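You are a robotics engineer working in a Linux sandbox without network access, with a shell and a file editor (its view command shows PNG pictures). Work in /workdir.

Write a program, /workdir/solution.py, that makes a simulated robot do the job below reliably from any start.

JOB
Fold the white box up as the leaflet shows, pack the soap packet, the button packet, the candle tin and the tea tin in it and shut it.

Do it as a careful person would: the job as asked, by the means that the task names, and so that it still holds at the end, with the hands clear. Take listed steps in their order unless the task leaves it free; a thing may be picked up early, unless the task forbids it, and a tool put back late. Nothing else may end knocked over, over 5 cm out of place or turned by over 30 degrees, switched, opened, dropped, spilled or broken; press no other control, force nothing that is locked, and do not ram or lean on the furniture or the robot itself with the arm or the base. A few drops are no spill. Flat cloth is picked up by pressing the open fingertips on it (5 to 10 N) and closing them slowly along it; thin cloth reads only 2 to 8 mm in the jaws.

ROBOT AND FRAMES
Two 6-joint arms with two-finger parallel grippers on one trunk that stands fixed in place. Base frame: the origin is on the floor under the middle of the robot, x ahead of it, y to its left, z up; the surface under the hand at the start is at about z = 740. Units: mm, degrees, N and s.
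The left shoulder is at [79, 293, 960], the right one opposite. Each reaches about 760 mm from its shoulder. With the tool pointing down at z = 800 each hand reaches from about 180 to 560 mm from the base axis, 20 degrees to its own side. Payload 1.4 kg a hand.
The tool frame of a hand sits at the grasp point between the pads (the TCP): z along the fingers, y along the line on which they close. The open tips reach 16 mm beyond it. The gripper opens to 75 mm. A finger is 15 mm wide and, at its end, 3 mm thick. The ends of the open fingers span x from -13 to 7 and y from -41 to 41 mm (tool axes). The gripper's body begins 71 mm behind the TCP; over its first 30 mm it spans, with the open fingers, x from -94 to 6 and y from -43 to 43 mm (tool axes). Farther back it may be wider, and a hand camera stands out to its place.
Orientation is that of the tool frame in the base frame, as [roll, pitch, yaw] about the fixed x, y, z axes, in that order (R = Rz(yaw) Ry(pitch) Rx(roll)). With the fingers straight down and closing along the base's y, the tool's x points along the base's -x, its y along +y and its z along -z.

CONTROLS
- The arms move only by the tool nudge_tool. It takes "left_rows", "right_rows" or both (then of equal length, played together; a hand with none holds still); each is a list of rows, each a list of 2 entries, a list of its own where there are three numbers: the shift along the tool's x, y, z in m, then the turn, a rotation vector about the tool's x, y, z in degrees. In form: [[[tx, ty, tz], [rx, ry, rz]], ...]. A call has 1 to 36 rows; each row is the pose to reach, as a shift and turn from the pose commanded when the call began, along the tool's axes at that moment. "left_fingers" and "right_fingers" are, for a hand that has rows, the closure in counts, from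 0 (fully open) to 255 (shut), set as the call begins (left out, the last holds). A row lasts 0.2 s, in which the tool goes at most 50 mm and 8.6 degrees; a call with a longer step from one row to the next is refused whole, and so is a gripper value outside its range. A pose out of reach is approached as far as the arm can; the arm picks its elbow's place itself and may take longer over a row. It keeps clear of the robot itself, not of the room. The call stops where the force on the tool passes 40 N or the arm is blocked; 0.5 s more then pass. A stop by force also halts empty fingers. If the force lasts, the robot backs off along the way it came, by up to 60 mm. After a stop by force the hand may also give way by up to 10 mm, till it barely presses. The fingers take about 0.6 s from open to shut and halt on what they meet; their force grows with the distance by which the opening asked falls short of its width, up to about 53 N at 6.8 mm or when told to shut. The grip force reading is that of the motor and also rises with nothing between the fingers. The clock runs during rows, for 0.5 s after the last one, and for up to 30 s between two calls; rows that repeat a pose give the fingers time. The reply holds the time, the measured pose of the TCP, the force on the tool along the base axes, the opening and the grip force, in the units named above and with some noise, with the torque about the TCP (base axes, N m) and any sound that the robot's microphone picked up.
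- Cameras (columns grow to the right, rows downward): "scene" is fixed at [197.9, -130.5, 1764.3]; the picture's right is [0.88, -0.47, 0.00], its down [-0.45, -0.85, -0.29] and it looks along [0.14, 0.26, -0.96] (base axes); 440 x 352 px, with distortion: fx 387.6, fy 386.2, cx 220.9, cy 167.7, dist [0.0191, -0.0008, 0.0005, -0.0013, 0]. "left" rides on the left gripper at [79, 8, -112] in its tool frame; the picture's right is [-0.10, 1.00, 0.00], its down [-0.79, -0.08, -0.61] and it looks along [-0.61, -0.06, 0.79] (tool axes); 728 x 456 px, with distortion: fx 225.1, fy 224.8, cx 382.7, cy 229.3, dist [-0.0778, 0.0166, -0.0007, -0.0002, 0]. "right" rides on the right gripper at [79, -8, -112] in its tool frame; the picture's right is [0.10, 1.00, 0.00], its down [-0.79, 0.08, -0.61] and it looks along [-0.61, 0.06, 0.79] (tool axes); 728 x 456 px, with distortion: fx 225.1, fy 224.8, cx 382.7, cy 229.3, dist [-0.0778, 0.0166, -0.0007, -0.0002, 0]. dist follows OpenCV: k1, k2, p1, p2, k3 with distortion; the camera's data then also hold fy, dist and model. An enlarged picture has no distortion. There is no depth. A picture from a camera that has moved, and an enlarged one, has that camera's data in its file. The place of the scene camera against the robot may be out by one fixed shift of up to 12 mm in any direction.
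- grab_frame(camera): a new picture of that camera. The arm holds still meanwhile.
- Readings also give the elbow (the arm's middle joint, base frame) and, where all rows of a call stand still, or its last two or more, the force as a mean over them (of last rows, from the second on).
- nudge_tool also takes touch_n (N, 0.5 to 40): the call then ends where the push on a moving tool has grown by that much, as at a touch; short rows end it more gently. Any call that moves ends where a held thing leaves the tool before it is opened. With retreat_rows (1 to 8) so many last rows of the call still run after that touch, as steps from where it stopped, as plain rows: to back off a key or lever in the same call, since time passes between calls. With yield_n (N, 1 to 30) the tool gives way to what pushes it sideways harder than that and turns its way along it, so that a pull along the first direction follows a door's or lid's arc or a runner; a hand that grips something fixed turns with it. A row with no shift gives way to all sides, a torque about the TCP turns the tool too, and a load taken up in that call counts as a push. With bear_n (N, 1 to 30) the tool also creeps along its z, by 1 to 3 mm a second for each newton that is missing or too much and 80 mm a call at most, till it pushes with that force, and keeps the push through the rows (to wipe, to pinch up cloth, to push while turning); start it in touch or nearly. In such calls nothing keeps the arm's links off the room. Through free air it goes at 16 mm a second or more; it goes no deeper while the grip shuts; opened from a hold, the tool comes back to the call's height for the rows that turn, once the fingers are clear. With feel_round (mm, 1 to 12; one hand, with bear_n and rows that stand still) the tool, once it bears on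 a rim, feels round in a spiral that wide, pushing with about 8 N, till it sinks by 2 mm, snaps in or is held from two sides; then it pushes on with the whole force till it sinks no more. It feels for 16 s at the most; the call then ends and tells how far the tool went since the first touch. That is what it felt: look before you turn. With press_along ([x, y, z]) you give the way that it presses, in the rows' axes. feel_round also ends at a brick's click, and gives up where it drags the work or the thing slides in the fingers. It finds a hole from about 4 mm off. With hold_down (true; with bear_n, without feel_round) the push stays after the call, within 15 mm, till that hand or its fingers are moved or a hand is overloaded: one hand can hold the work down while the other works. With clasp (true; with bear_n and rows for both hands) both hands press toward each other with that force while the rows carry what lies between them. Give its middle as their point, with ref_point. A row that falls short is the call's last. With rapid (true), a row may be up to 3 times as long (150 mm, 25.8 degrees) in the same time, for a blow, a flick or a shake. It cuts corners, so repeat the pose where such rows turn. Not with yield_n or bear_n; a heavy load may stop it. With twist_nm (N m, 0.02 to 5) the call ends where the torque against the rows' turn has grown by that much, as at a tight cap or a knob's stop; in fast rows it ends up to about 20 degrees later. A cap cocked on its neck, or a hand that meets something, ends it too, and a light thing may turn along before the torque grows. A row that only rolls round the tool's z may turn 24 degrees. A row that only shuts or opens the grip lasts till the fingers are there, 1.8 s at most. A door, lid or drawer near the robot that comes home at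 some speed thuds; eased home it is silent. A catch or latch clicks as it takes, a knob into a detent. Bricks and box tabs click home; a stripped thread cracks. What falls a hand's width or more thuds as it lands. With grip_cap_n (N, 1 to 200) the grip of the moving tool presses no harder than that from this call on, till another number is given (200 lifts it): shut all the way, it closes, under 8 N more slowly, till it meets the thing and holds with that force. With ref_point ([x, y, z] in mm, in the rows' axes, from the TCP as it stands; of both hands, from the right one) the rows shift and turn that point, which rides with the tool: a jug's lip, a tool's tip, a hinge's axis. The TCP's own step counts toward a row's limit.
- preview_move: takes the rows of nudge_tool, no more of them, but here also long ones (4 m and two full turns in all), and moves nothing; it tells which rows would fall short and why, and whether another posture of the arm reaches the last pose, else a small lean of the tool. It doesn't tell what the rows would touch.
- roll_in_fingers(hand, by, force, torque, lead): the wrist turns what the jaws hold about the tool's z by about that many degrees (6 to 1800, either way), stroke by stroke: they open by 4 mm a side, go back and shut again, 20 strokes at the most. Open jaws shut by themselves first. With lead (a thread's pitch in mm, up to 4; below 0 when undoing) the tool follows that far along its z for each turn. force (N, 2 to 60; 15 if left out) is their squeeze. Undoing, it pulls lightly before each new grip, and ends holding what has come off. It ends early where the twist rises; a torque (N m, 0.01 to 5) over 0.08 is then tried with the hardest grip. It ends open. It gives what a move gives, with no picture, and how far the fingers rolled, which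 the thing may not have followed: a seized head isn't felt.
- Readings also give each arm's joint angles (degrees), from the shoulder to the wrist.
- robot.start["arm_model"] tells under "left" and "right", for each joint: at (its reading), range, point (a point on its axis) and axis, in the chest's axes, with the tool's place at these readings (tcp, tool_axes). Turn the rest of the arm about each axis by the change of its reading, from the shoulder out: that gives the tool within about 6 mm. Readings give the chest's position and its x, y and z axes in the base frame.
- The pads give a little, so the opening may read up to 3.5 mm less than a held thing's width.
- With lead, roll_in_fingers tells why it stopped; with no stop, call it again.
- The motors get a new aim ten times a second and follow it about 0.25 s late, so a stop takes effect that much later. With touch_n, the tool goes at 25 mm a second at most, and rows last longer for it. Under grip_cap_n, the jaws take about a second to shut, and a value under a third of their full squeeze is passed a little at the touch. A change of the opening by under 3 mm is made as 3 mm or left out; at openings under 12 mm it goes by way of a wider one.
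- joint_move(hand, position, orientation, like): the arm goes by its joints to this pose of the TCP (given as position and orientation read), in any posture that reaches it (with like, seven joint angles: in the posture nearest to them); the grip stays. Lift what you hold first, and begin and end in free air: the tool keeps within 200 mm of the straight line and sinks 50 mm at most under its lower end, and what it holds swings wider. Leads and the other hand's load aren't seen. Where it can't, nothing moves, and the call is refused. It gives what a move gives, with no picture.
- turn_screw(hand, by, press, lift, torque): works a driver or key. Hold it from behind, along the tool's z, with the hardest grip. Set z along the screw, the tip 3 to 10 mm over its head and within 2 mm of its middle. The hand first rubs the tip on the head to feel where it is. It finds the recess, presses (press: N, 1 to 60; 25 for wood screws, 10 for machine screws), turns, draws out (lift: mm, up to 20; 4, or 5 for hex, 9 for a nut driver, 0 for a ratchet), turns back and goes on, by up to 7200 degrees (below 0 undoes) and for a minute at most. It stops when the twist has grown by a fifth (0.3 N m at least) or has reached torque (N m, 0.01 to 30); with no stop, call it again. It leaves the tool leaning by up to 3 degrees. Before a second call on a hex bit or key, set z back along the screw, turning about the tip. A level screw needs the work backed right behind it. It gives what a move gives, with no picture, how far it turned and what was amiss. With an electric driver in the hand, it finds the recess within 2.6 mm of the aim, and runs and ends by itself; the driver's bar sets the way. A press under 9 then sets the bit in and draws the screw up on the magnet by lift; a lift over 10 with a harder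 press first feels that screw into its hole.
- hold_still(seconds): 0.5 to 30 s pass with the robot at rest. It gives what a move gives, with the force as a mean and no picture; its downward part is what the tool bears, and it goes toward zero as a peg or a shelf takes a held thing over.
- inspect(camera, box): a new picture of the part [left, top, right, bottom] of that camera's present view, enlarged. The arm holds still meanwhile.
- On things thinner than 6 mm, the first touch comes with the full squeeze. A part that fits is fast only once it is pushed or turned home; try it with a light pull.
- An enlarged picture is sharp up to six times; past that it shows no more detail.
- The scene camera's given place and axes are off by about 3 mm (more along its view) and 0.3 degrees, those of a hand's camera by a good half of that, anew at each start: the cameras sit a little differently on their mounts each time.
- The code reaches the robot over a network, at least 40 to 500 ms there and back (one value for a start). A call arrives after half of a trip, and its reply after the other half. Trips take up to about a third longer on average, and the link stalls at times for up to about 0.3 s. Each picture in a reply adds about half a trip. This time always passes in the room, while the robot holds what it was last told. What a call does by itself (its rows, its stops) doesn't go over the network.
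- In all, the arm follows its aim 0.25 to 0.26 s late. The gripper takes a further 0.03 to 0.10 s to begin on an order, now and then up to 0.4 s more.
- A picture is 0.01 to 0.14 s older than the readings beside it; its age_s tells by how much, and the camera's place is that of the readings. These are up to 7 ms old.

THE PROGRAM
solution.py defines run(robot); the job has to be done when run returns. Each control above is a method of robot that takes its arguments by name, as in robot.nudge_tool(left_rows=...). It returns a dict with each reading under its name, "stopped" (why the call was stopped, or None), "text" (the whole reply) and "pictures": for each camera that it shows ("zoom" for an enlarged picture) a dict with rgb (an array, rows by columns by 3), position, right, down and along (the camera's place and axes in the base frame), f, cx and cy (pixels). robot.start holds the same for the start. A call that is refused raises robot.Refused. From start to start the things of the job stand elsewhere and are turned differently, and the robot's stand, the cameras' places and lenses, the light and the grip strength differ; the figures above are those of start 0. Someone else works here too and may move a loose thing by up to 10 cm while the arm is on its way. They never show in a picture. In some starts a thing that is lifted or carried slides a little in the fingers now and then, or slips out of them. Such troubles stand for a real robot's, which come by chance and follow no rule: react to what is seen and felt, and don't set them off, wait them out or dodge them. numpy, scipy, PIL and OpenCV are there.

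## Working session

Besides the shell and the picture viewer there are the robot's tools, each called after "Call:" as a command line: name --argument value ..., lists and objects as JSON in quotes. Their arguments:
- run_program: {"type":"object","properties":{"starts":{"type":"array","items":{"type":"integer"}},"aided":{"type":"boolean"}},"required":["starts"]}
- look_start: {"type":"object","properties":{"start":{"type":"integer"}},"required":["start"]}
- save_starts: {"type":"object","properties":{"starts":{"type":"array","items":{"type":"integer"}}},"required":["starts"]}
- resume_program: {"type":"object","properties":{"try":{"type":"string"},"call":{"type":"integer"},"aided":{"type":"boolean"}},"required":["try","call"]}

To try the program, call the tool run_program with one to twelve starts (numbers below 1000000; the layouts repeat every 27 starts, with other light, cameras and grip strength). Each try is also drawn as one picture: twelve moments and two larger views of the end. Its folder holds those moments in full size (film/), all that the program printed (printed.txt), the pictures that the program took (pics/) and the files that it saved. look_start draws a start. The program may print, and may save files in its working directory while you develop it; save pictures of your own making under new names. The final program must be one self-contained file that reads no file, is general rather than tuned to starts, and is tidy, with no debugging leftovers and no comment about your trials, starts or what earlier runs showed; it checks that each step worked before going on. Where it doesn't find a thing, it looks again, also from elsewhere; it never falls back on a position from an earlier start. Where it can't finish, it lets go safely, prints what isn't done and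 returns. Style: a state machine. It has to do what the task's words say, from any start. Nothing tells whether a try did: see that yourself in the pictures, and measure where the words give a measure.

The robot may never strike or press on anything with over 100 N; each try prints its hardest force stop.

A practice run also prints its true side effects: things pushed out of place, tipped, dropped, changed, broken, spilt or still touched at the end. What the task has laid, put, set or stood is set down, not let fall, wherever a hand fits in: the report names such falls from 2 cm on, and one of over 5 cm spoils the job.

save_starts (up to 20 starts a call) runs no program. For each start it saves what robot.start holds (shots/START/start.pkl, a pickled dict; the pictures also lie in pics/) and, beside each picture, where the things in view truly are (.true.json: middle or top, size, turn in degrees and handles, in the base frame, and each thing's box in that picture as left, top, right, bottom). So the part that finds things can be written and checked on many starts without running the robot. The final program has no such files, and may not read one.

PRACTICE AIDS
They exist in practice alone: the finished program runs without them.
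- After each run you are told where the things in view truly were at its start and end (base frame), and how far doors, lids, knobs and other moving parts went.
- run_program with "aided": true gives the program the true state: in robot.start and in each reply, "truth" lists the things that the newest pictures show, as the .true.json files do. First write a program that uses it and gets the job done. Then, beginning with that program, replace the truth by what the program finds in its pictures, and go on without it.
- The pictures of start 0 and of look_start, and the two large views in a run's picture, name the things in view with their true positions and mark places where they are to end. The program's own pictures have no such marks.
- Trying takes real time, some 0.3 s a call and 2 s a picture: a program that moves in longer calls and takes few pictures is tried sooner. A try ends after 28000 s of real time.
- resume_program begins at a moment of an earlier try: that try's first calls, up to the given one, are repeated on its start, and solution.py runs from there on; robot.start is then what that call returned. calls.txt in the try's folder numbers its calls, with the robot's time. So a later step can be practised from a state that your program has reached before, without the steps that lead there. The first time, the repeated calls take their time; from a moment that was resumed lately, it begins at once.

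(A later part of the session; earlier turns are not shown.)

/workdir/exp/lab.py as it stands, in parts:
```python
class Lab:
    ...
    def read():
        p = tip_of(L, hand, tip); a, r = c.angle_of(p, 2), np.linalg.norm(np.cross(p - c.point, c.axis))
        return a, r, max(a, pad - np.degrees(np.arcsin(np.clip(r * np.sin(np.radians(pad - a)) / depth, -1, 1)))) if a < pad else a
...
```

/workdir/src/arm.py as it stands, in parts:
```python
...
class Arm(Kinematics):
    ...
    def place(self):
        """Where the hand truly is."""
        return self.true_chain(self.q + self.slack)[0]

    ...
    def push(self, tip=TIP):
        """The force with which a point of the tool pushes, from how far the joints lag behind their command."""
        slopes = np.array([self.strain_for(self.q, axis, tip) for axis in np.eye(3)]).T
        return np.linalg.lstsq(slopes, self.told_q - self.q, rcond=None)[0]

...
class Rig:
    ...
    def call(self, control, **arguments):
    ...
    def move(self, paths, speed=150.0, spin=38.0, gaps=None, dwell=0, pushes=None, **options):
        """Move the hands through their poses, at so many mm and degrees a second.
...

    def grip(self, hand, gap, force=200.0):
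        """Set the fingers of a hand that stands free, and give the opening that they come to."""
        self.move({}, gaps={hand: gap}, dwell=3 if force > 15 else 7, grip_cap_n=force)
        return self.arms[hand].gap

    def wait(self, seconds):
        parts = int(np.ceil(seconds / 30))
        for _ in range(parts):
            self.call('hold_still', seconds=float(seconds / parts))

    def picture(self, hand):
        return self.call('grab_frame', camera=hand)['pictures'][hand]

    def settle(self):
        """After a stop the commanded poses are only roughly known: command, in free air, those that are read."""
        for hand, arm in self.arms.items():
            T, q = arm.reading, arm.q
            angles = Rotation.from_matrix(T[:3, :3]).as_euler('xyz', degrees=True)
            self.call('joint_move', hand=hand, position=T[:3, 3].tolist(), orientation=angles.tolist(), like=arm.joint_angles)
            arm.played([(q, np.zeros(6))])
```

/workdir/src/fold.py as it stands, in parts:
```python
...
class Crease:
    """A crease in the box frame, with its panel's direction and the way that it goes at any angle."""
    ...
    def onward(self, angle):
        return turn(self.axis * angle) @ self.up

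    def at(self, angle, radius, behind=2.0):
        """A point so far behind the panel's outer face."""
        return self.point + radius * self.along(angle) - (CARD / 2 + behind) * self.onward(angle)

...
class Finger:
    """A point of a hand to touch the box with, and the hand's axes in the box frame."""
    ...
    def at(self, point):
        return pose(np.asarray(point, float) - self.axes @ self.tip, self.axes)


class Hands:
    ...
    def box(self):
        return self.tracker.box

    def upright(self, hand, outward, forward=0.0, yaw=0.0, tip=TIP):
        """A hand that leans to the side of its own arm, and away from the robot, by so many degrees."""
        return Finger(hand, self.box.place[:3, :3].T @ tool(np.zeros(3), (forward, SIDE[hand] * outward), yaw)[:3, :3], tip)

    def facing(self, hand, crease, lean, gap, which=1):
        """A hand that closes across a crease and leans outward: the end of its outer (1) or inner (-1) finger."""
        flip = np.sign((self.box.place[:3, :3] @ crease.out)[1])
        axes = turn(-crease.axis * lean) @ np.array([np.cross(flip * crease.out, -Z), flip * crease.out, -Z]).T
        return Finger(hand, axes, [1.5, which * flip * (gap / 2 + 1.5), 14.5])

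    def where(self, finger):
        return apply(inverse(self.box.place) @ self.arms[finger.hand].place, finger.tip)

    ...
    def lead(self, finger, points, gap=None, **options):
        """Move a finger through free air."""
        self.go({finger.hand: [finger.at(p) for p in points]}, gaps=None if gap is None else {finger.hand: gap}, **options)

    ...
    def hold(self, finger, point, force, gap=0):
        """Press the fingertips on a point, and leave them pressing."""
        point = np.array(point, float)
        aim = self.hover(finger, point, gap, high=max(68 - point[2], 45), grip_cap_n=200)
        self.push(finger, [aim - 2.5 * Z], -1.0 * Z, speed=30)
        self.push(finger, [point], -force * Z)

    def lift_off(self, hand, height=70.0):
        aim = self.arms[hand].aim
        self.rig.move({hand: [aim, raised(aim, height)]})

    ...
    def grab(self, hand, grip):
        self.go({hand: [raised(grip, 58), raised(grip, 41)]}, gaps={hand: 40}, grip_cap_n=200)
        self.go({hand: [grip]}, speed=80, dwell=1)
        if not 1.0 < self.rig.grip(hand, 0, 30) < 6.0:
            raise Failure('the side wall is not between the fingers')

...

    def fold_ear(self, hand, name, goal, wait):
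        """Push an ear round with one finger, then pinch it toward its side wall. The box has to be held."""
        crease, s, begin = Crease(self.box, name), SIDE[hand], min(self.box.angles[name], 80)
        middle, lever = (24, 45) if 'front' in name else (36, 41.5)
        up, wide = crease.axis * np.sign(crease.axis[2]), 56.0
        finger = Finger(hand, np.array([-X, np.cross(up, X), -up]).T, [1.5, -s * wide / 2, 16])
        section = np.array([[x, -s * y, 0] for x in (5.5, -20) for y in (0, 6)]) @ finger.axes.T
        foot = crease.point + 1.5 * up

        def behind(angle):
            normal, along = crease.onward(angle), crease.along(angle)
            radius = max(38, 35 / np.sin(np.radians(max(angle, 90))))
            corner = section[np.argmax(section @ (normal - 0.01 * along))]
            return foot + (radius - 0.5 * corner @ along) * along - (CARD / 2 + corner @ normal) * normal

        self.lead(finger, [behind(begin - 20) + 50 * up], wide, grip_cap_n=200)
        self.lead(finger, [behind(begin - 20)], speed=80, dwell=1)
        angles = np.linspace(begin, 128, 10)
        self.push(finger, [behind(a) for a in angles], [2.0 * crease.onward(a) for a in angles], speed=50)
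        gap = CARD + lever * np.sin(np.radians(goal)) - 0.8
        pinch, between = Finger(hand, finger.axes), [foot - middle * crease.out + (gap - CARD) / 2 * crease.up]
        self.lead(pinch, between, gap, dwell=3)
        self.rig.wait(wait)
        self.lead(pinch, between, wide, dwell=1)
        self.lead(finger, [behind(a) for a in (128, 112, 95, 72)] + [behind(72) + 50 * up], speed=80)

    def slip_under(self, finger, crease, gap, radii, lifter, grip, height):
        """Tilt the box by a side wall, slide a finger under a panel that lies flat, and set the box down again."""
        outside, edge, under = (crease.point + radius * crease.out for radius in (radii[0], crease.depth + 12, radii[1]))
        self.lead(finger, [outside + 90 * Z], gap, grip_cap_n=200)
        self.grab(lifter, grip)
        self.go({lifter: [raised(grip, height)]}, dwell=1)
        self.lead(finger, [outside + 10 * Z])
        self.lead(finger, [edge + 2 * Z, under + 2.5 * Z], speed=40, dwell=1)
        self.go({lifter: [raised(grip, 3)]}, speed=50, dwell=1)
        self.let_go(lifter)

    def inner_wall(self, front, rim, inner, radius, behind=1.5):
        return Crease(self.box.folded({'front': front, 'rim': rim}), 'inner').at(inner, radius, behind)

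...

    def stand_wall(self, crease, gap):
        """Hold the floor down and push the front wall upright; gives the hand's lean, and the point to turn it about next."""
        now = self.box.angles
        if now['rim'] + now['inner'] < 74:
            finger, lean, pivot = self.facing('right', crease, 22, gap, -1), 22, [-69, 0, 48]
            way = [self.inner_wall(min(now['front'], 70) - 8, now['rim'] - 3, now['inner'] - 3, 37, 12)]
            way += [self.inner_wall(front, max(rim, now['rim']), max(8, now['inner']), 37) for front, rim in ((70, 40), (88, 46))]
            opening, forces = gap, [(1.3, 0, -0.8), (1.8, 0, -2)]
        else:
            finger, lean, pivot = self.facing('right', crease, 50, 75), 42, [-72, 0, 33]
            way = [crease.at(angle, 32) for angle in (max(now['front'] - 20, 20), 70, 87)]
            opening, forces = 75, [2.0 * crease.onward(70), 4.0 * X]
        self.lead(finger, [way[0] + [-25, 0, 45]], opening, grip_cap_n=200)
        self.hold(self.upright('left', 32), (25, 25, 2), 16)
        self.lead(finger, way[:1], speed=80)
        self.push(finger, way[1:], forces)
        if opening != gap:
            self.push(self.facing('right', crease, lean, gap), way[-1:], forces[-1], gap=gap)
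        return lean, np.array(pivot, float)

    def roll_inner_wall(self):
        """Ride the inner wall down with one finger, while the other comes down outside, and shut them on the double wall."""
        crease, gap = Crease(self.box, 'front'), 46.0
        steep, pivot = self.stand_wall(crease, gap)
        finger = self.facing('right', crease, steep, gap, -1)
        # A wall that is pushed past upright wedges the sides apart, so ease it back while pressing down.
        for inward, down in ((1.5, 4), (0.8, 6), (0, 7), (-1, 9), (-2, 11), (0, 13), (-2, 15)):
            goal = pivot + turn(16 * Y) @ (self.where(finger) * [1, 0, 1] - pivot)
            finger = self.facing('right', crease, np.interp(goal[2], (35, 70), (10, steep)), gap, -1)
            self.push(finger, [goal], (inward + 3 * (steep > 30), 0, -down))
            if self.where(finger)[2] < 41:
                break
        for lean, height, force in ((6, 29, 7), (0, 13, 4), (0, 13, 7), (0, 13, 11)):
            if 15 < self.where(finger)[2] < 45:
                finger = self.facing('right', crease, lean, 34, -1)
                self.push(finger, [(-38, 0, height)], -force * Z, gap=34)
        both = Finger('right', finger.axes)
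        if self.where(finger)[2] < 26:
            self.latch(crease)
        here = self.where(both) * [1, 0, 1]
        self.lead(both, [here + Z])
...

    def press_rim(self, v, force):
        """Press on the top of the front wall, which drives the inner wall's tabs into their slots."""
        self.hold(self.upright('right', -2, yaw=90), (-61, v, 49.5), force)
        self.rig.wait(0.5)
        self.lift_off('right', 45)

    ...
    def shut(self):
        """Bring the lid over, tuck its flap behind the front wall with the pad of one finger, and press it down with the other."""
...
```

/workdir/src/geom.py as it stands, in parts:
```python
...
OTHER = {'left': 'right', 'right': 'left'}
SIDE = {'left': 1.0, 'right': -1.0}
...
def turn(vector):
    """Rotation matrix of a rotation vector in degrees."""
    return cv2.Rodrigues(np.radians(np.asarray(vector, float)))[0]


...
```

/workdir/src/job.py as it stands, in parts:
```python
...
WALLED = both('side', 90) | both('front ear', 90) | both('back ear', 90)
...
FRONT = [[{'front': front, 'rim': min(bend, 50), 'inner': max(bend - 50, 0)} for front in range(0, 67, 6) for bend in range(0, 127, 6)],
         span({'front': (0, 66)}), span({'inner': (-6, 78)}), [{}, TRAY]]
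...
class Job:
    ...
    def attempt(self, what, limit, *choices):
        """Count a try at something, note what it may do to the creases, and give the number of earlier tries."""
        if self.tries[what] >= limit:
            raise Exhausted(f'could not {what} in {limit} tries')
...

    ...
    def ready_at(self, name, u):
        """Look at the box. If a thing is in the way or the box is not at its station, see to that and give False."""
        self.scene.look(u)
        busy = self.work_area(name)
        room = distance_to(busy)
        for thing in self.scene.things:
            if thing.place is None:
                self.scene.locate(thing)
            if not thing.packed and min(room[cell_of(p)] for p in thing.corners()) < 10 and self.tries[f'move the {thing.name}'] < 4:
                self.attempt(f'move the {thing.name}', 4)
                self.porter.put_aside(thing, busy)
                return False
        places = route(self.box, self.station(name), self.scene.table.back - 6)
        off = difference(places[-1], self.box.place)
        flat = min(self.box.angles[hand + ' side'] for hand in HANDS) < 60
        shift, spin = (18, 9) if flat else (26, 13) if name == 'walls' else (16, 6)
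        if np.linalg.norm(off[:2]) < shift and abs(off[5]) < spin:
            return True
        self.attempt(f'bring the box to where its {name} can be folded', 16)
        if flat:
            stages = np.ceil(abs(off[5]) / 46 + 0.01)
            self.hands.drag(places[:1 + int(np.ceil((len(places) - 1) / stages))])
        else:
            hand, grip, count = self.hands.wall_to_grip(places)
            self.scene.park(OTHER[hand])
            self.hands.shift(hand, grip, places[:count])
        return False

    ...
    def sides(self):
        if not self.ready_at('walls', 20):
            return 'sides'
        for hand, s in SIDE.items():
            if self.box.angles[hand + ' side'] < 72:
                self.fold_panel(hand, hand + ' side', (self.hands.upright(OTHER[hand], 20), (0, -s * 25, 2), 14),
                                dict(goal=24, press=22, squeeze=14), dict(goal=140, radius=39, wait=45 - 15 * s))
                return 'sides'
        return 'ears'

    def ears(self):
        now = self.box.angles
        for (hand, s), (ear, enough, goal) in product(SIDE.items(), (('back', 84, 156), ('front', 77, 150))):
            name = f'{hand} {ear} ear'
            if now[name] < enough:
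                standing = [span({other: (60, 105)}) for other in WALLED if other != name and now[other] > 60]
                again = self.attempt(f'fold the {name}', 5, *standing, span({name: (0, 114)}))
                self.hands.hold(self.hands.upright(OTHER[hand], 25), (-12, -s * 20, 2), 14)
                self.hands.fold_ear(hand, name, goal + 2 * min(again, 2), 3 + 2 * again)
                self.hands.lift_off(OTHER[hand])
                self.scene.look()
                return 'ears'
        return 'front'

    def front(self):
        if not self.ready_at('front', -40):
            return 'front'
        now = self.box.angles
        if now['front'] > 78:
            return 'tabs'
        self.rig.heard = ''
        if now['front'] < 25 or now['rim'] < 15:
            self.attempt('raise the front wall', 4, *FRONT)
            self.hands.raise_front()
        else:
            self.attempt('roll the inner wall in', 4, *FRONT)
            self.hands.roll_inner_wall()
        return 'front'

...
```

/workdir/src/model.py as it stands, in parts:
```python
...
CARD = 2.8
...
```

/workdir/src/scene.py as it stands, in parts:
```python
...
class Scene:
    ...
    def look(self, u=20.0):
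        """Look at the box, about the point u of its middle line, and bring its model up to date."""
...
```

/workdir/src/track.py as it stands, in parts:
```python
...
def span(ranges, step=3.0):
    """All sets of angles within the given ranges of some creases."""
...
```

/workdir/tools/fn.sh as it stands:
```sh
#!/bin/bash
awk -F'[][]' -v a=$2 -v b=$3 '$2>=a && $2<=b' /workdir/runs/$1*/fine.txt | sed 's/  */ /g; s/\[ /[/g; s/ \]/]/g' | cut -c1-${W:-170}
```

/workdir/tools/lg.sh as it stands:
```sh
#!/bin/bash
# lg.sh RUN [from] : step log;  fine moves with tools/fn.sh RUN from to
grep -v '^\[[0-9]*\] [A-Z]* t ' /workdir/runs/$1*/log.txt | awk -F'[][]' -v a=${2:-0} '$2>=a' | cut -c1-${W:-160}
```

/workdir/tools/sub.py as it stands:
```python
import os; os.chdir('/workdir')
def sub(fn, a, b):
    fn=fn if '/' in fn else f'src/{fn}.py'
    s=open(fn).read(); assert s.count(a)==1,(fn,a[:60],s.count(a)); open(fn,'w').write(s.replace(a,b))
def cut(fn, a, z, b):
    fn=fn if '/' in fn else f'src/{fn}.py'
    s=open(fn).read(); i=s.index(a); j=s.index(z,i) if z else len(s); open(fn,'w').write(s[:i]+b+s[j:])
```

```bash
cd /workdir && tools/lg.sh 060_start39 480 | head -20; tools/fn.sh 060_start39 531 615 | cut -c1-140
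```

```text
[482]     look 0.87 (340,-5,89) err(-8,-1,-1) 
[502]     slip_under left  (340,3,90) front=2 LS=80
[522]     swing  95.5 (340,4,90) front=83 inner=7 RFE=88 rim=8
[531]   raise_front   (340,4,90) front=52 inner=2 LS=78 RFE=86 rim=29
[535]     look 0.84 (333,2,90) err(-7,-2,-0) front=52/52 rim=32/29 inner=2/2
[573]   roll_inner_wall   (340,3,90) inner=18 LS=80 rim=52
[577]     look 0.77 (333,1,90) err(-7,-2,-0) front=53/53 rim=52/52 inner=19/18
[611]   roll_inner_wall   (340,1,90) 
[615]     look 0.77 (334,-0,90) err(-6,-1,-0) front=53/53 rim=52/52 inner=20/18
[649]   roll_inner_wall   (340,0,90) 
[653]     look 0.71 (334,-1,90) err(-6,-1,-0) front=59/53 rim=48/52 inner=16/18
[685]   roll_inner_wall   (340,2,90) front=15 RFE=79
[689]     look 0.74 (334,-0,90) err(-6,-2,-0) front=15/15 rim=52/52 inner=15/18
[713]     swing  95.5 (340,1,90) 
[722]   raise_front   (340,1,90) 
[726]     look 0.84 (333,0,90) err(-7,-1,-0) front=14/15 rim=53/52 inner=19/18
[750]     swing  95.1 (340,1,90) 
[759]   raise_front   (340,1,90) 
[763]     look 0.72 (333,-0,90) err(-7,-1,-0) front=32/15 rim=46/52 inner=-8/18
[763] FAILURE could not roll the inner wall in in 4 tries
[531] lift (340, 4, 90) | l [22.1 30.6 67.5] F [1.7 -0.2 2.2] g0 
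[537] go (340, 4, 90) | r [-175.9 0.4 107.5] F [0.7 0. -1.] g45 
[539] go (340, 4, 90) | l [25.1 22.2 13.6] F [-0.8 0.2 -0.8] g0 
[541] go (340, 3, 90) | l [26.8 26.5 1.4] F [-1.7 0.1 -2.6] g0 
[543] go (340, 3, 90) | l [29.1 25.4 -1.3] F [-0.4 0.3 -15.4] g0 
[545] go (340, 3, 90) | r [-152. -2.5 62.9] F [0.8 0.1 -1.6] g45 
[547] go (340, 3, 90) inner=5 rim=37 front=92 RFE=98 LFE=98 | r [-42.1 -0.3 76.5] F [1.9 0.4 -1.6] g45 
[549] go (340, 3, 90) rim=49 inner=8 RFE=103 LS=79 LFE=103 RS=79 | r [-36.1 -0.3 67.8] F [1.5 0.1 -3.9] g45 
[551] go (340, 3, 90) rim=56 inner=13 RFE=106 LS=81 LFE=106 RS=81 | r [-33.1 -0.2 61.] F [1.5 0.1 -7.6] g46 
[553] go (340, 3, 90) rim=61 inner=14 RFE=107 LS=82 LFE=107 RS=82 | r [-32.1 0.1 56.9] F [1.4 -0.2 -10.4] g46 
[555] go (340, 3, 90) rim=85 inner=13 front=90 RFE=105 LFE=105 LS=90 RS=90 | r [-33.8 -0.1 44.6] F [-1.3 -0.1 -8.9] g46 
[557] go (340, 3, 90) rim=91 front=88 RFE=101 LFE=101 LS=92 RS=92 | r [-35.8 0.1 39.8] F [-1.7 -0.2 -13.4] g46 
[559] go (340, 3, 90) rim=90 inner=18 LFE=100 | r [-35.3 -0.2 39.2] F [0.5 -0.5 -11.7] g35 
[561] go (340, 3, 90) rim=88 inner=22 RFE=100 LFE=100 | r [-34.5 -0.4 37.5] F [1.9 -0.4 -15.1] g35 
[563] go (340, 3, 90) inner=24 | r [-34.9 -0. 36.2] F [1.9 -0.4 -17.5] g34 
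[565] go (340, 3, 90) rim=85 inner=34 RFE=98 LFE=98 | r [-35.2 0.6 32.6] F [1.6 -0.5 -19.9] g34 
[567] go (340, 3, 90) inner=36 rim=96 front=90 RFE=90 LFE=91 LS=90 RS=90 | r [-53.6 -0. 24.8] F [-1.1 -0.3 3.2] g34 
[569] go (340, 3, 90) inner=18 rim=52 front=59 RFE=86 LFE=87 LS=80 RS=78 | r [-56.9 0.7 35.8] F [-0.2 -0.2 2.1] g75 
[571] go (340, 3, 90) front=53 | r [-79.7 1.6 96.5] F [-0.2 -0.2 1.6] g75 
[573] lift (340, 3, 90) | l [24.9 27.9 66.1] F [2.6 -0.1 2.9] g0 
[579] go (340, 3, 90) | r [-148.3 0.4 117.6] F [0.8 0. -1.2] g46 
[581] go (340, 3, 90) | l [26.5 24.9 12.6] F [-0.4 0.2 -0.3] g0 
[583] go (340, 2, 90) | l [25.8 25.6 1.5] F [-1.2 0.1 -2.4] g0 
[585] go (340, 1, 90) | l [28.2 24.8 -1.1] F [-0.2 0.2 -15.3] g0 
[587] go (340, 1, 90) | r [-125. -1.7 73.5] F [1.1 0.2 -2.] g46 
[589] go (340, 1, 90) inner=19 rim=61 front=79 RFE=93 LFE=90 | r [-34.1 1.3 68.3] F [1.6 0.2 -1.8] g46 
[591] go (340, 1, 90) inner=20 front=82 RFE=98 LFE=95 | r [-30.4 1.1 64.] F [2.8 -0.4 -7.2] g46 
[593] go (340, 1, 90) inner=22 front=83 RFE=100 LFE=96 RS=80 | r [-28.9 1.4 61.5] F [3. -0.3 -10.5] g46 
[595] go (340, 1, 90) LS=81 | r [-28.8 1.6 60.5] F [2.6 -0.3 -12.5] g46 
[597] go (340, 1, 90) inner=26 rim=68 front=75 RFE=93 LFE=89 LS=83 RS=82 | r [-34.8 1.7 57.] F [2.8 0.1 -14.6] g46 
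[599] go (340, 1, 90) inner=29 rim=76 front=66 RFE=86 LFE=86 LS=86 RS=86 | r [-42.3 2.3 52.9] F [1.9 0.3 -15.8] g46 
[601] go (340, 1, 90) rim=77 front=64 | r [-44.8 2.3 52.1] F [2.7 -0.1 -17.2] g46 
[603] go (340, 1, 90) inner=32 rim=79 front=63 LS=88 RS=88 | r [-46.8 2.4 48.5] F [-0.3 0.1 -17.1] g46 
[605] go (340, 1, 90) inner=30 RFE=87 LFE=87 | r [-68.9 1.8 46.] F [0.5 -0.3 -1.8] g46 
[607] go (340, 1, 90) inner=18 rim=52 front=53 RFE=86 LS=80 RS=78 | r [-70.6 2. 48.2] F [-0.5 -0.5 1.4] g75 
[609] go (340, 1, 90) | r [-79.5 3.6 97.5] F [-0.3 -0.3 1.3] g75 
[611] lift (340, 1, 90) | l [23.6 26.7 69.1] F [1.6 -0.2 1.8] g0 
```

```bash
cd /workdir && tools/lg.sh 060_start41 380 | head -20; tools/fn.sh 060_start41 418 450 | cut -c1-140;  tools/lg.sh 060_start32 570 | head -12
```

```text
[383]     slip_under left  (342,6,90) front=2 LS=81
[403]     swing  94.0 (342,7,90) front=81 inner=6 LFE=87 LS=78 RFE=88 rim=8
[412]   raise_front   (342,7,90) front=53 inner=2 LFE=84 LS=75 RFE=86 rim=28
[416]     look 0.80 (338,4,90) err(-4,-3,-0) front=53/53 rim=31/28 inner=1/2
[450]   roll_inner_wall   (342,6,90) inner=24 LS=81
[454]     look 0.75 (338,3,90) err(-4,-3,-0) front=53/54 rim=49/29 inner=4/24
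[488]   roll_inner_wall   (342,6,90) inner=62 rim=42
[492]     look 0.72 (338,3,90) err(-4,-3,0) front=54/54 rim=48/42 inner=58/62
[516]   roll_inner_wall  FAILED stopped in row 1 (right hand): the held thing left the tool; the commanded pose is now the measured one (342,6,90) front=88 inne
[516] FAILURE stopped in row 1 (right hand): the held thing left the tool; the commanded pose is now the measured one
[530]     look 0.72 (335,8,90) err(-4,-4,-0) front=51/54 rim=51/42 inner=59/62
[554]   roll_inner_wall  FAILED stopped in row 3 (right hand): the held thing left the tool; the commanded pose is now the measured one (339,11,90) inner=93 rim
[554] FAILURE stopped in row 3 (right hand): the held thing left the tool; the commanded pose is now the measured one
[568]     look 0.03 (316,29,92) err(-24,119,3) front=6/85 rim=0/44 inner=3/85 back=-0/-10 lid=0/-5 RS=79/86
[568]     lookF 0.05 (433,123,73) err(93,213,-16) front=-1/85 rim=-0/44 inner=-6/85 back=-0/-10 lid=0/-5 RS=79/86
[572]     look 0.01 (310,4,93) err(-20,72,3) front=42/85 rim=0/44 inner=-0/88 RS=79/86
[572]     lookF 0.07 (489,112,91) err(159,180,1) front=0/85 rim=-0/44 inner=-3/88 RS=79/86
[576]     look 0.05 (316,16,92) err(-20,156,3) front=0/84 rim=0/41 inner=-3/89 lid=0/-12 LS=81/87 RS=79/87
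[576]     lookF 0.02 (260,32,117) err(-76,172,28) front=2/84 rim=-0/41 inner=-0/89 lid=0/-12 LS=81/87 RS=79/87
[576] FAILURE the box is not as expected
[418] go (342, 7, 90) | r [-176. -0.4 108.6] F [0.7 -0. -1.5] g46 
[420] go (342, 7, 90) | l [25.5 22.6 14.5] F [-1.1 0.3 -1.3] g0 
[422] go (342, 6, 90) | l [26.4 26.3 2.3] F [-2. 0.1 -3.2] g0 
[424] go (342, 6, 90) | l [28.4 26.6 -0.6] F [-0.5 0.1 -15.6] g0 
[426] go (342, 6, 90) | r [-153. -1. 64.5] F [0.9 0.2 -2.1] g46 
[428] go (342, 6, 90) inner=4 rim=38 front=92 RFE=98 LFE=100 | r [-40. 0.1 78.2] F [1.5 0.3 -1.8] g46 
[430] go (342, 6, 90) inner=11 rim=43 RFE=99 LFE=103 | r [-34.8 0.2 72.1] F [2.6 -0. -5.7] g46 
[432] go (342, 6, 90) rim=55 RFE=105 LS=79 LFE=107 RS=81 | r [-30.5 -0.9 63.5] F [1.1 -0. -7.] g47 
[434] go (342, 6, 90) rim=56 inner=20 RFE=106 LS=81 LFE=109 RS=82 | r [-28.8 -0.6 57.9] F [1.2 -0.2 -9.8] g46 
[436] go (342, 6, 90) rim=51 inner=34 LS=82 | r [-29.1 -0.4 53.3] F [0.2 0. -12.2] g47 
[438] go (342, 6, 90) inner=41 LS=84 RS=83 | r [-29.8 -0.6 49.2] F [-0.9 -0. -14.3] g47 
[440] go (342, 6, 90) inner=44 | r [-29.3 -0.2 47.6] F [0.8 -0.3 -16.8] g47 
[442] go (342, 6, 90) rim=48 inner=51 RFE=104 LFE=107 LS=85 RS=84 | r [-30.4 -0.1 45.2] F [-1. -0.3 -19.] g47 
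[444] go (342, 6, 90) rim=52 inner=44 RFE=100 LFE=102 | r [-51.9 -0.8 43.] F [-0.5 -0.5 -1.6] g46 
[446] go (342, 6, 90) rim=47 inner=38 front=91 RFE=96 LFE=93 RS=82 | r [-53.2 -0.5 48.9] F [-0.5 -0.2 -0.1] g75 
[448] go (342, 6, 90) inner=24 rim=29 LS=81 front=54 LFE=84 RFE=86 RS=80 | r [-77.6 2.4 97.3] F [-0.7 -0.4 1.3] g75 
[450] lift (342, 6, 90) | l [24.9 26.6 69.] F [1.3 -0.2 1.5] g0 
[580]   roll_inner_wall   (335,7,90) inner=62 LS=83 RFE=86 RS=83 rim=50
[584]     look 0.65 (332,6,90) err(-3,-1,-0) front=55/54 rim=51/50 inner=62/62 LS=80/83 RS=79/83 RFE=77/86
[584]     lookF 0.65 (332,6,90) err(-3,-1,-0) front=55/54 rim=51/50 inner=62/62 LS=80/83 RS=79/83 RFE=77/86
[588]     look 0.72 (331,6,90) err(-4,-1,-0) front=55/54 rim=50/50 inner=63/62 RS=78/83 RFE=77/86
[622]   roll_inner_wall   (336,7,90) 
[626]     look 0.74 (332,6,90) err(-4,-1,0) front=55/55 rim=51/49 inner=63/63 RFE=77/86
[660]   roll_inner_wall   (336,6,90) 
[664]     look 0.75 (332,6,90) err(-4,-0,0) front=55/55 rim=51/49 inner=63/63 RFE=77/86
[698]   roll_inner_wall   (336,6,90) inner=63
[702]     look 0.75 (332,5,90) err(-4,-1,0) front=55/55 rim=51/49 inner=63/63 LFE=88/84 RFE=77/86
[702] FAILURE could not roll the inner wall in in 4 tries
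```

```bash
cd /workdir && tools/fn.sh 061_start39 346 365 | cut -c1-120; tools/fn.sh 061_start41 366 395 | cut -c1-130 | tail -9; cat tools/dry.py | head -40
```

```text
[354] go (356, 7, 3) | l [-95.3 165.5 60.9] F [-0.1 -0.3 -0.8] g55 
[356] go (356, 7, 3) | l [-95.1 151.4 14.7] F [-0.3 -0.8 -2.6] g55 
[358] go (356, 7, 2) LFE=114 LS=92 | l [-68.9 70.9 36.4] F [3. -0.8 -2.7] g55 
[360] go (356, 7, 2) LFE=150 LS=81 | l [-47. 91.5 30.5] F [0.7 -0.2 -1.4] g25 
[363] go (356, 7, 2) LFE=133 LS=80 | l [-44.4 91.3 30.4] F [0.4 -0.1 -1.3] g56 
[365] go (356, 7, 2) LFE=86 LS=73 | l [-100.2 113. 72.3] F [0.6 1.1 1.5] g56 
[378] go (343, 4, 90) front=34 | r [-135.8 0.7 60.3] F [-0.2 0.1 2.5] g31 
[380] go (343, 4, 90) front=46 | r [-122.1 1.1 73.8] F [0.8 0. 1.3] g31 
[382] go (343, 4, 90) front=58 | r [-104.9 1.3 83.9] F [1.2 -0.1 0.4] g30 
[384] go (343, 4, 90) front=71 LFE=85 | r [-84.8 1.7 89.7] F [0.6 0. 0.3] g30 
[386] go (343, 4, 90) LS=80 front=83 LFE=88 RFE=88 | r [-66.3 1.6 90.6] F [1.4 0. -0.3] g30 
[388] go (343, 4, 90) inner=9 rim=12 front=93 LFE=107 RFE=106 RS=79 | r [-48.3 2.9 81.1] F [3.5 -0.2 -2.] g30 
[390] go (343, 4, 90) inner=13 rim=58 RFE=110 LFE=110 RS=80 | r [-29.2 2.1 58.1] F [2.9 -0.5 -8.5] g30 
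[393] go (343, 4, 90) inner=2 rim=30 LFE=83 front=52 RFE=85 | r [-119.5 2.2 114.4] F [-1.8 0. 1.7] g30 
[395] lift (343, 4, 90) | l [20.9 26.6 68.5] F [0.8 -0.5 1.3] g0 
# dry run without physics: reach, clearance, hand to hand distance.   dry.py start:E ...
exec(open('/workdir/tools/dev.py').read())
import warnings,traceback; warnings.simplefilter('ignore')
from scipy.spatial.distance import cdist
W={}
def where():
    return '/'.join(f.name for f in traceback.extract_stack() if f.filename=='lib' and f.name not in ('run','go','lead','push','move'))
def cloud(a,q):
    T,pts,_=a.chain(q); P=[]
    for part in gripper_parts(a.gap)+bracket_parts():
        t=np.linspace(0,1,3)[:,None,None,None]; P.append((part[:,None]*t+part[None]*(1-t)).reshape(-1,3)[::3])
    return apply(T,np.concatenate(P)),pts
def fmove(self,paths,speed=150.,spin=38.,gaps=None,dwell=0,pushes=None,**o):
    paths={h:p if isinstance(p,list) else [p] for h,p in paths.items()}
    for h,g in (gaps or {}).items(): paths.setdefault(h,[self.arms[h].aim]); self.arms[h].gap=max(g,3) if g!=52 else 68
    plan=self.plan(paths,speed,spin,pushes or {}); w=where(); self.rows=getattr(self,'rows',0)+len(next(iter(plan.values())))+dwell+3
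    for k in range(0,len(next(iter(plan.values()))),3):
        Q={h:plan[h][-1-k][0] if h in plan else a.q for h,a in self.arms.items()}
        (A,ja),(B,jb)=[cloud(self.arms[h],Q[h]) for h in HANDS]
        d=min(cdist(A,B).min(),cdist(ja[3:5],jb[3:5]).min()-90)
        if d<18: W[w,'hands']=min(W.get((w,'hands'),99),d)
        low=min(A[:,2].min(),B[:,2].min())-TABLE
        if low<-9: W[w,'low']=min(W.get((w,'low'),99),low)
    for h,qs in plan.items():
        a=self.arms[h]; c=min(a.clearance(q+st) for q,st in qs); room=min(min((q+st-a.low).min(),(a.high-q-st).min()) for q,st in qs)
        prev=a.told
        for q,st in qs:
            T=a.chain(q+st)[0]; d=difference(T,prev); prev=T
            if np.linalg.norm(d[:3])>49 or np.linalg.norm(d[3:])>8.5: W[w,'step']=np.linalg.norm(d[3:])
        if c<0: W[w,h+' body']=min(W.get((w,h+' body'),99),c)
        if room<4: W[w,h+' room']=min(W.get((w,h+' room'),99),room)
        a.played(qs); a.q=qs[-1][0]; a.slack*=0
Rig.move=fmove; Rig.wait=lambda *a:None; Rig.settle=lambda s:None; Rig.picture=lambda s,h:None
def grip(s,h,gap,force=200):
    s.arms[h].gap=gap if gap else 3 if force>20 else 41; return s.arms[h].gap
Rig.grip=grip
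Tracker.follow=lambda *a:1.0; Thing.shows_within=lambda s,*a:99*s.packed
def after(name,f):
    g=getattr(Hands,name)
    def h(s,*a,**k):
```

```bash
cd /workdir && cat > /tmp/e1.py <<'EOF'
exec(open('/workdir/tools/sub.py').read())
sub('job', "wait=45 - 15 * s", "wait=8")
cut('arm', "    def grip(self, hand, gap", "    def picture(", '''    def grip(self, hand, gap, force=200.0):
        """Set the fingers of a hand that stands free, and give the opening that they come to."""
        self.move({}, gaps={hand: gap}, dwell=3 if force > 15 else 7, grip_cap_n=force)
        return self.jaws(hand) if gap == 0 else self.arms[hand].gap

    def jaws(self, hand):
        """Wait till the fingers of a hand have come to rest, and give their opening."""
        arm = self.arms[hand]
        for _ in range(6):
            before = arm.gap
            self.wait(0.5)
            if abs(arm.gap - before) < 0.7:
                break
        return arm.gap

    def wait(self, seconds):
        self.call('hold_still', seconds=float(seconds))

''')
sub('fold', "if not 1.0 < self.rig.grip(hand, 0, 30) < 6.0:", "if not 1.0 < self.rig.grip(hand, 0, 30) < 11.0:")
cut('fold', "    def fold_ear(", "    def slip_under(", '''    def fold_ear(self, hand, name, goal, wait=0):
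        """Push an ear round with one finger; with time to wait, pinch it on toward its side wall. The box has to be held."""
        crease, s, begin = Crease(self.box, name), SIDE[hand], min(self.box.angles[name], 80)
        up, wide = crease.axis * np.sign(crease.axis[2]) if wait else Z, 56.0
        finger = Finger(hand, np.array([-X, np.cross(up, X), -up]).T, [1.5, -s * wide / 2, 16])
        section = np.array([[x, -s * y, 0] for x in (5.5, -20) for y in (0, 6)]) @ finger.axes.T
        foot = crease.point + 1.5 * up

        def behind(angle):
            normal, along = crease.onward(angle), crease.along(angle)
            radius = max(38, 35 / np.sin(np.radians(max(angle, 90))))
            corner = section[np.argmax(section @ (normal - 0.01 * along))]
            way = (radius - 0.5 * corner @ along) * along - (CARD / 2 + corner @ normal) * normal
            return foot + way - way @ up * up

        self.lead(finger, [behind(begin - 25) + 50 * up], wide, grip_cap_n=200)
        self.lead(finger, [behind(begin - 25)], speed=80, dwell=1)
        angles = np.linspace(begin, 128 if wait else goal, 10)
        self.push(finger, [behind(a) for a in angles], [2.0 * crease.onward(a) for a in angles], speed=50)
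        if wait:
            gap = CARD + 41.5 * np.sin(np.radians(goal)) - 0.8
            pinch, between = Finger(hand, finger.axes), [foot - 36 * crease.out + (gap - CARD) / 2 * crease.up]
            self.lead(pinch, between, gap, dwell=3)
            self.rig.wait(wait)
            self.lead(pinch, between, wide, dwell=1)
        back = [behind(a) for a in np.linspace(angles[-1], 72 if wait else 50, 5)]
        self.lead(finger, back + [back[-1] + 50 * up], speed=80)

''')
cut('fold', "    def stand_wall(", "    def press_rim(", '''    def stand_wall(self, crease, gap):
        """Hold the floor down and push the front wall upright, by its inner wall unless that is bent too far; gives the hand's lean."""
        now = self.box.angles
        if now['rim'] + now['inner'] < 58:
            lean, opening, forces = 22, gap, [(1.3, 0, -0.8), (1.8, 0, -2)]
            finger = self.facing('right', crease, lean, gap, -1)
            way = [self.inner_wall(min(now['front'], 70) - 8, now['rim'] - 3, now['inner'] - 3, 37, 12)]
            way += [self.inner_wall(front, max(rim, now['rim']), max(8, now['inner']), 37) for front, rim in ((70, 40), (88, 46))]
        else:
            lean, opening, forces = 50, 75, [2.0 * crease.onward(70), 4.0 * X]
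            finger = self.facing('right', crease, lean, opening)
            way = [crease.at(angle, radius) for angle, radius in ((max(now['front'] - 20, 20), 32), (70, 34), (89, 36))]
        self.lead(finger, [way[0] + [-25, 0, 45]], opening, grip_cap_n=200)
        self.hold(self.upright('left', 32), (25, 25, 2), 16)
        self.lead(finger, way[:1], speed=80)
        self.push(finger, way[1:], forces)
        if opening != gap:
            self.push(self.facing('right', crease, lean, gap), way[-1:], forces[-1], gap=gap)
        return lean

    def roll_inner_wall(self):
        """Ride the inner wall down with one finger, while the other comes down outside, and shut them on the double wall."""
        crease, gap, hinge, radius = Crease(self.box, 'front'), 44.0, np.array([-69, 0, 48]), 36.0
        steep, down = self.stand_wall(crease, gap), 4.0
        finger = self.facing('right', crease, steep, gap, -1)

        def polar():
            u, _, w = self.where(finger) - hinge
            return np.degrees(np.arctan2(u, w)), np.hypot(u, w)

        angle, reach = polar()
        for _ in range(12):
            goal = angle + 16
            finger = self.facing('right', crease, min(steep, np.interp(goal, (41, 71, 131), (52, 31, 6))), gap, -1)
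            inward = np.interp(goal, (56, 90), (1.5, 0)) + np.clip(0.3 * (radius - reach), -2.5, 3)
            self.push(finger, [hinge + turn(goal * Y) @ (radius * Z)], (inward, 0, -down))
            angle, reach = polar()
            down = np.clip(2.0 * (angle < goal - 8) - self.force(finger)[2], 3, 16)
            if angle > 128:
                self.latch(crease, finger)
                break
        both = Finger('right', finger.axes)
        here = self.where(both) * [1, 0, 1]
        self.lead(both, [here + Z])
        self.lead(both, [here + 10 * Z], 75, grip_cap_n=200, dwell=3)
        self.lead(both, [(-80, 0, 100)], speed=100)
        self.lift_off('left')

    def latch(self, crease, inner):
        """Squeeze the double wall shut. Tilting the hand lifts the tabs over the floor; sliding it down rubs them into the slots."""
        def both(lean):
            return Finger('right', self.facing('right', crease, lean, 0).axes)

        wall = [(-64, 0, 13)]
        self.push(Finger('right', both(0).axes, inner.tip), [(-41, 0, 13)], (-2, 0, -4))
        for opening, lean, force in ((None, 6, 19), (15, 9, 21), (15, 6, 24)):
            self.lead(both(-2), wall, opening, speed=25, dwell=2)
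            self.lead(both(-2), wall, 0, grip_cap_n=35, dwell=5)
            self.rig.jaws('right')
            self.push(both(lean), wall, 2 * Z, spin=15, dwell=3)
            self.push(both(-4), wall, 2 * Z, spin=15, dwell=3)
            if self.arms['right'].gap < 13:
                self.push(both(0), wall, -force * Z, grip_cap_n=force / 2, dwell=5)
            if 'click' in self.rig.heard:
                return

''')
cut('job', "    def ears(self):", "    def front(self):", '''    def ears(self):
        """The front ears are left short of square, so that they lie against the front wall when its inner wall comes over them."""
        now = self.box.angles
        for (hand, s), (ear, enough) in product(SIDE.items(), (('back', 84), ('front', 58))):
            name = f'{hand} {ear} ear'
            if now[name] < enough:
                standing = [span({other: (54, 105)}) for other in WALLED if other != name and now[other] > 54]
                again = self.attempt(f'fold the {name}', 5, *standing, span({name: (0, 114)}))
                self.hands.hold(self.hands.upright(OTHER[hand], 25), (-12, -s * 20, 2), 14)
                self.hands.fold_ear(hand, name, *((156 + 2 * min(again, 2), 3 + 2 * again) if ear == 'back' else (126 + 4 * again,)))
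                self.hands.lift_off(OTHER[hand])
                self.scene.look()
                return 'ears'
        return 'front'

''')
sub('job', "self.attempt('roll the inner wall in', 4, *FRONT)", "self.attempt('roll the inner wall in', 7, *FRONT)")
sub('job', """        if np.linalg.norm(off[:2]) < shift and abs(off[5]) < spin:""", """        if np.linalg.norm(off[:2]) < shift and abs(off[5]) < spin and not (name == 'walls' and self.box.place[0, 3] < 284):""")
EOF
python3 /tmp/e1.py && cat src/track.py | sed -n 1,175p
```

```text
# ---------------------------------------------------------------- following the box

ANCESTORS = np.array([[crease in lineage(name) for crease in CREASES] for name in PANELS])


class Tracker:
    """Fits the box, the arms' errors and the cameras' mounts to pictures, and keeps how sure each of them is.

    The state's parts: the box's shift and turn, its creases, and each arm's joint offsets, camera mount and base.
    """
    PLACE, FOLDS = slice(0, 6), slice(6, 20)
    JOINTS = {'left': slice(20, 26), 'right': slice(26, 32)}
    MOUNT = {'left': slice(32, 38), 'right': slice(38, 44)}
    BASE = {'left': slice(44, 50), 'right': slice(50, 56)}
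    SIZE = 56
    PLAY = np.array([0.05, 0.05, 0.05, 0.1, 0.1, 0.1])    # degrees of backlash, anew in every picture

    def __init__(self, rig):
        self.rig, self.box, self.tints = rig, None, {}      # tints: the table's colour in each camera
        self.mounts = {hand: np.eye(4) for hand in HANDS}
        mount, joints, base = [1.3, 1.3, 1.3, 0.15, 0.15, 0.15], [1, 1, 1.5, 2.5, 2.5, 2.5], [8, 4, 3, 0.6, 0.8, 0.01]
        self.spread = np.diag(np.r_[40, 40, 0.3, 0.01, 0.01, 10, np.full(len(CREASES), 0.01), joints, joints,
                                    mount, mount, base, base] ** 2)
        self.fixed = set()                                  # creases that are locked in place

    def doubt(self, shift, spin, folds):
        """The box may have slid or turned, and its creases may have moved, by about so much."""
        self.spread[[0, 1, 5], [0, 1, 5]] += np.array([shift, shift, spin]) ** 2
        for name, degrees in folds.items():
            k = self.FOLDS.start + CREASES.index(name)
            self.spread[k, k] += degrees ** 2

    def fix(self, angles):
        """Some creases are locked at these angles from now on."""
        self.box, self.fixed = self.box.folded(angles), self.fixed | set(angles)
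        for name in angles:
            k = self.FOLDS.start + CREASES.index(name)
            self.spread[k, :] = self.spread[:, k] = 0.0
            self.spread[k, k] = 0.5

    def view(self, hand, picture):
        """The picture that a hand's camera has just taken, with the arms masked out."""
        view, own = View(picture), self.rig.arms[hand]
        view.hand, view.q, view.on_hand = hand, own.q + own.slack, inverse(own.reading) @ view.told
        self.seat(view)
        view.hide(own.place, gripper_parts(own.gap), 2.5)
        other = self.rig.arms[OTHER[hand]]
        view.hide(other.place, gripper_parts(other.gap) + bracket_parts(), 5.0)
        joints = other.true_chain(other.q)[1]
        for a, b in ((1, 2), (2, 3), (3, 4)):
            for p in np.linspace(joints[a], joints[b], 6):
                view.hide(pose(p), [42.0 * CUBE], 0.0)
        return view

    def seat(self, view, play=0.0):
        """Give a view its camera's true pose."""
        tool, view.joints, view.axes = self.rig.arms[view.hand].true_chain(view.q + play)
        view.place = tool @ view.on_hand @ self.mounts[view.hand]

    def save(self):
        return self.box, self.spread.copy(), dict(self.mounts), [(arm.offsets, arm.base) for arm in self.rig.arms.values()]

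    def restore(self, saved):
        self.box, self.spread, self.mounts = saved[0], saved[1].copy(), dict(saved[2])
        for arm, errors in zip(self.rig.arms.values(), saved[3]):
            arm.offsets, arm.base = errors

    def step(self, d):
        angles = {name: self.box.angles[name] + change for name, change in zip(CREASES, d[self.FOLDS])}
        self.box = Box(moved(self.box.place, d[self.PLACE]), angles)
        for hand, arm in self.rig.arms.items():
            arm.offsets = arm.offsets + d[self.JOINTS[hand]]
            shift, spin = d[self.BASE[hand]].reshape(2, 3)
            arm.base = pose(shift) @ about(arm.points[0], spin) @ arm.base
            self.mounts[hand] = self.mounts[hand] @ moved(np.eye(4), d[self.MOUNT[hand]])

    def slopes(self, edges):
        """The edges' errors, and how they change with the state and with the joints' play."""
        view = edges.view
        points, errors, gradient = edges.errors(self.box)

        def turning(centres, axes):
            return np.radians(np.einsum('nki,ki->nk', np.cross(points[:, None] - centres, gradient[:, None]), axes))

        J = np.zeros((len(errors), self.SIZE))
        J[:, self.PLACE] = np.c_[gradient, turning(self.box.place[None, :3, 3], np.eye(3))]
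        frames = self.box.frames()
        centres = np.array([apply(frames[name], [*PANELS[name][1], CARD / 2]) for name in CREASES])
        axes = np.array([frames[name][:3, :3] @ PANELS[name][2] for name in CREASES])
        J[:, self.FOLDS] = turning(centres, axes) * ANCESTORS[EDGE_INDEX[edges.index[edges.found]]]
        J[:, self.MOUNT[view.hand]] = -np.c_[gradient @ view.place[:3, :3], turning(view.eye[None], view.place[:3, :3].T)]
        J[:, self.JOINTS[view.hand]] = play = -turning(view.joints, view.axes)
        J[:, self.BASE[view.hand]] = -np.c_[gradient, turning(view.joints[:1], np.eye(3))]
        return errors, J, play

    def fit(self, views, reaches, apparent=None):
        """Bring the state to what the views show. Gives the share of the expected edges that were found in place.

        apparent: the box as each view seems to show it, where that is far from what the state would have it show.
        """
        size = self.SIZE + 6 * len(views)
        prior = np.diag(np.r_[np.zeros(self.SIZE), np.tile(self.PLAY ** -2, len(views))])
        prior[:self.SIZE, :self.SIZE] = np.linalg.inv(self.spread)
        total = np.zeros(size)
        plays = total[self.SIZE:].reshape(-1, 6)
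        for view in views:
            self.seat(view)
        for reach in reaches:
            matches = [Edges(box, view).match(reach) for view, box in zip(views, apparent or [self.box] * len(views))]
            for scale in [40.0, 20.0, 10.0] * bool(apparent) + [0.3 * reach] * 3:
                H, g, fitting = prior.copy(), prior @ total, 0
                for k, edges in enumerate(matches):
                    errors, J, play = self.slopes(edges)
                    J = np.c_[J, np.zeros((len(J), 6 * k)), play, np.zeros((len(J), 6 * (len(views) - k - 1)))]
                    weight = 1 / (1 + (errors / scale) ** 2) ** 2 / (0.2 + 0.3 * reach) ** 2
                    H += J.T @ (J * weight[:, None])
                    g += J.T @ (weight * errors)
                    fitting += (np.abs(errors) < 1.3).sum()
                d = -np.linalg.solve(H, g)
                total += d
                self.step(d)
                for view, play in zip(views, plays):
                    self.seat(view, play)
            apparent = None
        self.spread = np.linalg.inv(H)[:self.SIZE, :self.SIZE]
        return fitting / max(sum(edges.expected.sum() for edges in matches), 40)

    def search_place(self, views, steps, step, without):
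        """Try the box at so many steps (mm) to each side, and turned a little, and keep the best place."""
        shifts = step * np.arange(-steps, steps + 1)
        spins = 0.45 * step * np.arange(-(steps // 2), steps // 2 + 1)
        middle = self.box.point(50, 0)
        motions = np.array([pose([x, y, 0]) @ spun for spun in [about(middle, spin * Z) for spin in spins]
                            for x in shifts for y in shifts])
        scores = sum(Edges(self.box, view, without).scores(motions, 0.55 * step, 3) for view in views)
        self.box = Box(motions[np.argmax(scores)] @ self.box.place, self.box.angles)

    def search_folds(self, views, choice, without):
        """Try each set of angles, and keep the best; among equals, the nearest to the present one."""
        def merit(angles):
            box, change = self.box.folded(angles), sum(abs(angle - self.box.angles[name]) for name, angle in angles.items())
            cover = sum(view.cover(box, without, -np.diff(self.tints[view.hand])) for view in views)
            edges = sum(Edges(box, view, without).scores(np.eye(4)[None], 1.2)[0] for view in views if len(choice) < 80)
            return 0.015 * cover + edges - 0.01 * change

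        self.box = self.box.folded(max(choice, key=merit))

    def follow(self, views, choices, far=False):
        """Find the box again after it was handled. Each of the choices lists the angles that some creases may have."""
        def beyond(names):
            return [panel for panel in PANELS if set(lineage(panel)) & names]

        for view in views:
            self.seat(view)
        names = [{name for angles in choice for name in angles} for choice in choices]
        handled = left = set().union(*names)
        if far:
            self.search_place(views, 14, 8.0, beyond(left))
        self.search_place(views, 7, 3.0, beyond(left))
        for choice, settled in zip(choices, names):
            left = left - settled
            self.search_folds(views, choice, beyond(left))
        loose = {name for name, angle in self.box.angles.items() if name in handled or abs(angle) > 3} - self.fixed
        self.doubt(15.0, 6.0, {name: 3.0 if name in loose else 0.2 for name in CREASES})
        return self.fit(views, (5, 3, 2))


def span(ranges, step=3.0):
    """All sets of angles within the given ranges of some creases."""
    return [dict(zip(ranges, angles)) for angles in product(*(np.arange(low, high + 1, step) for low, high in ranges.values()))]
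```

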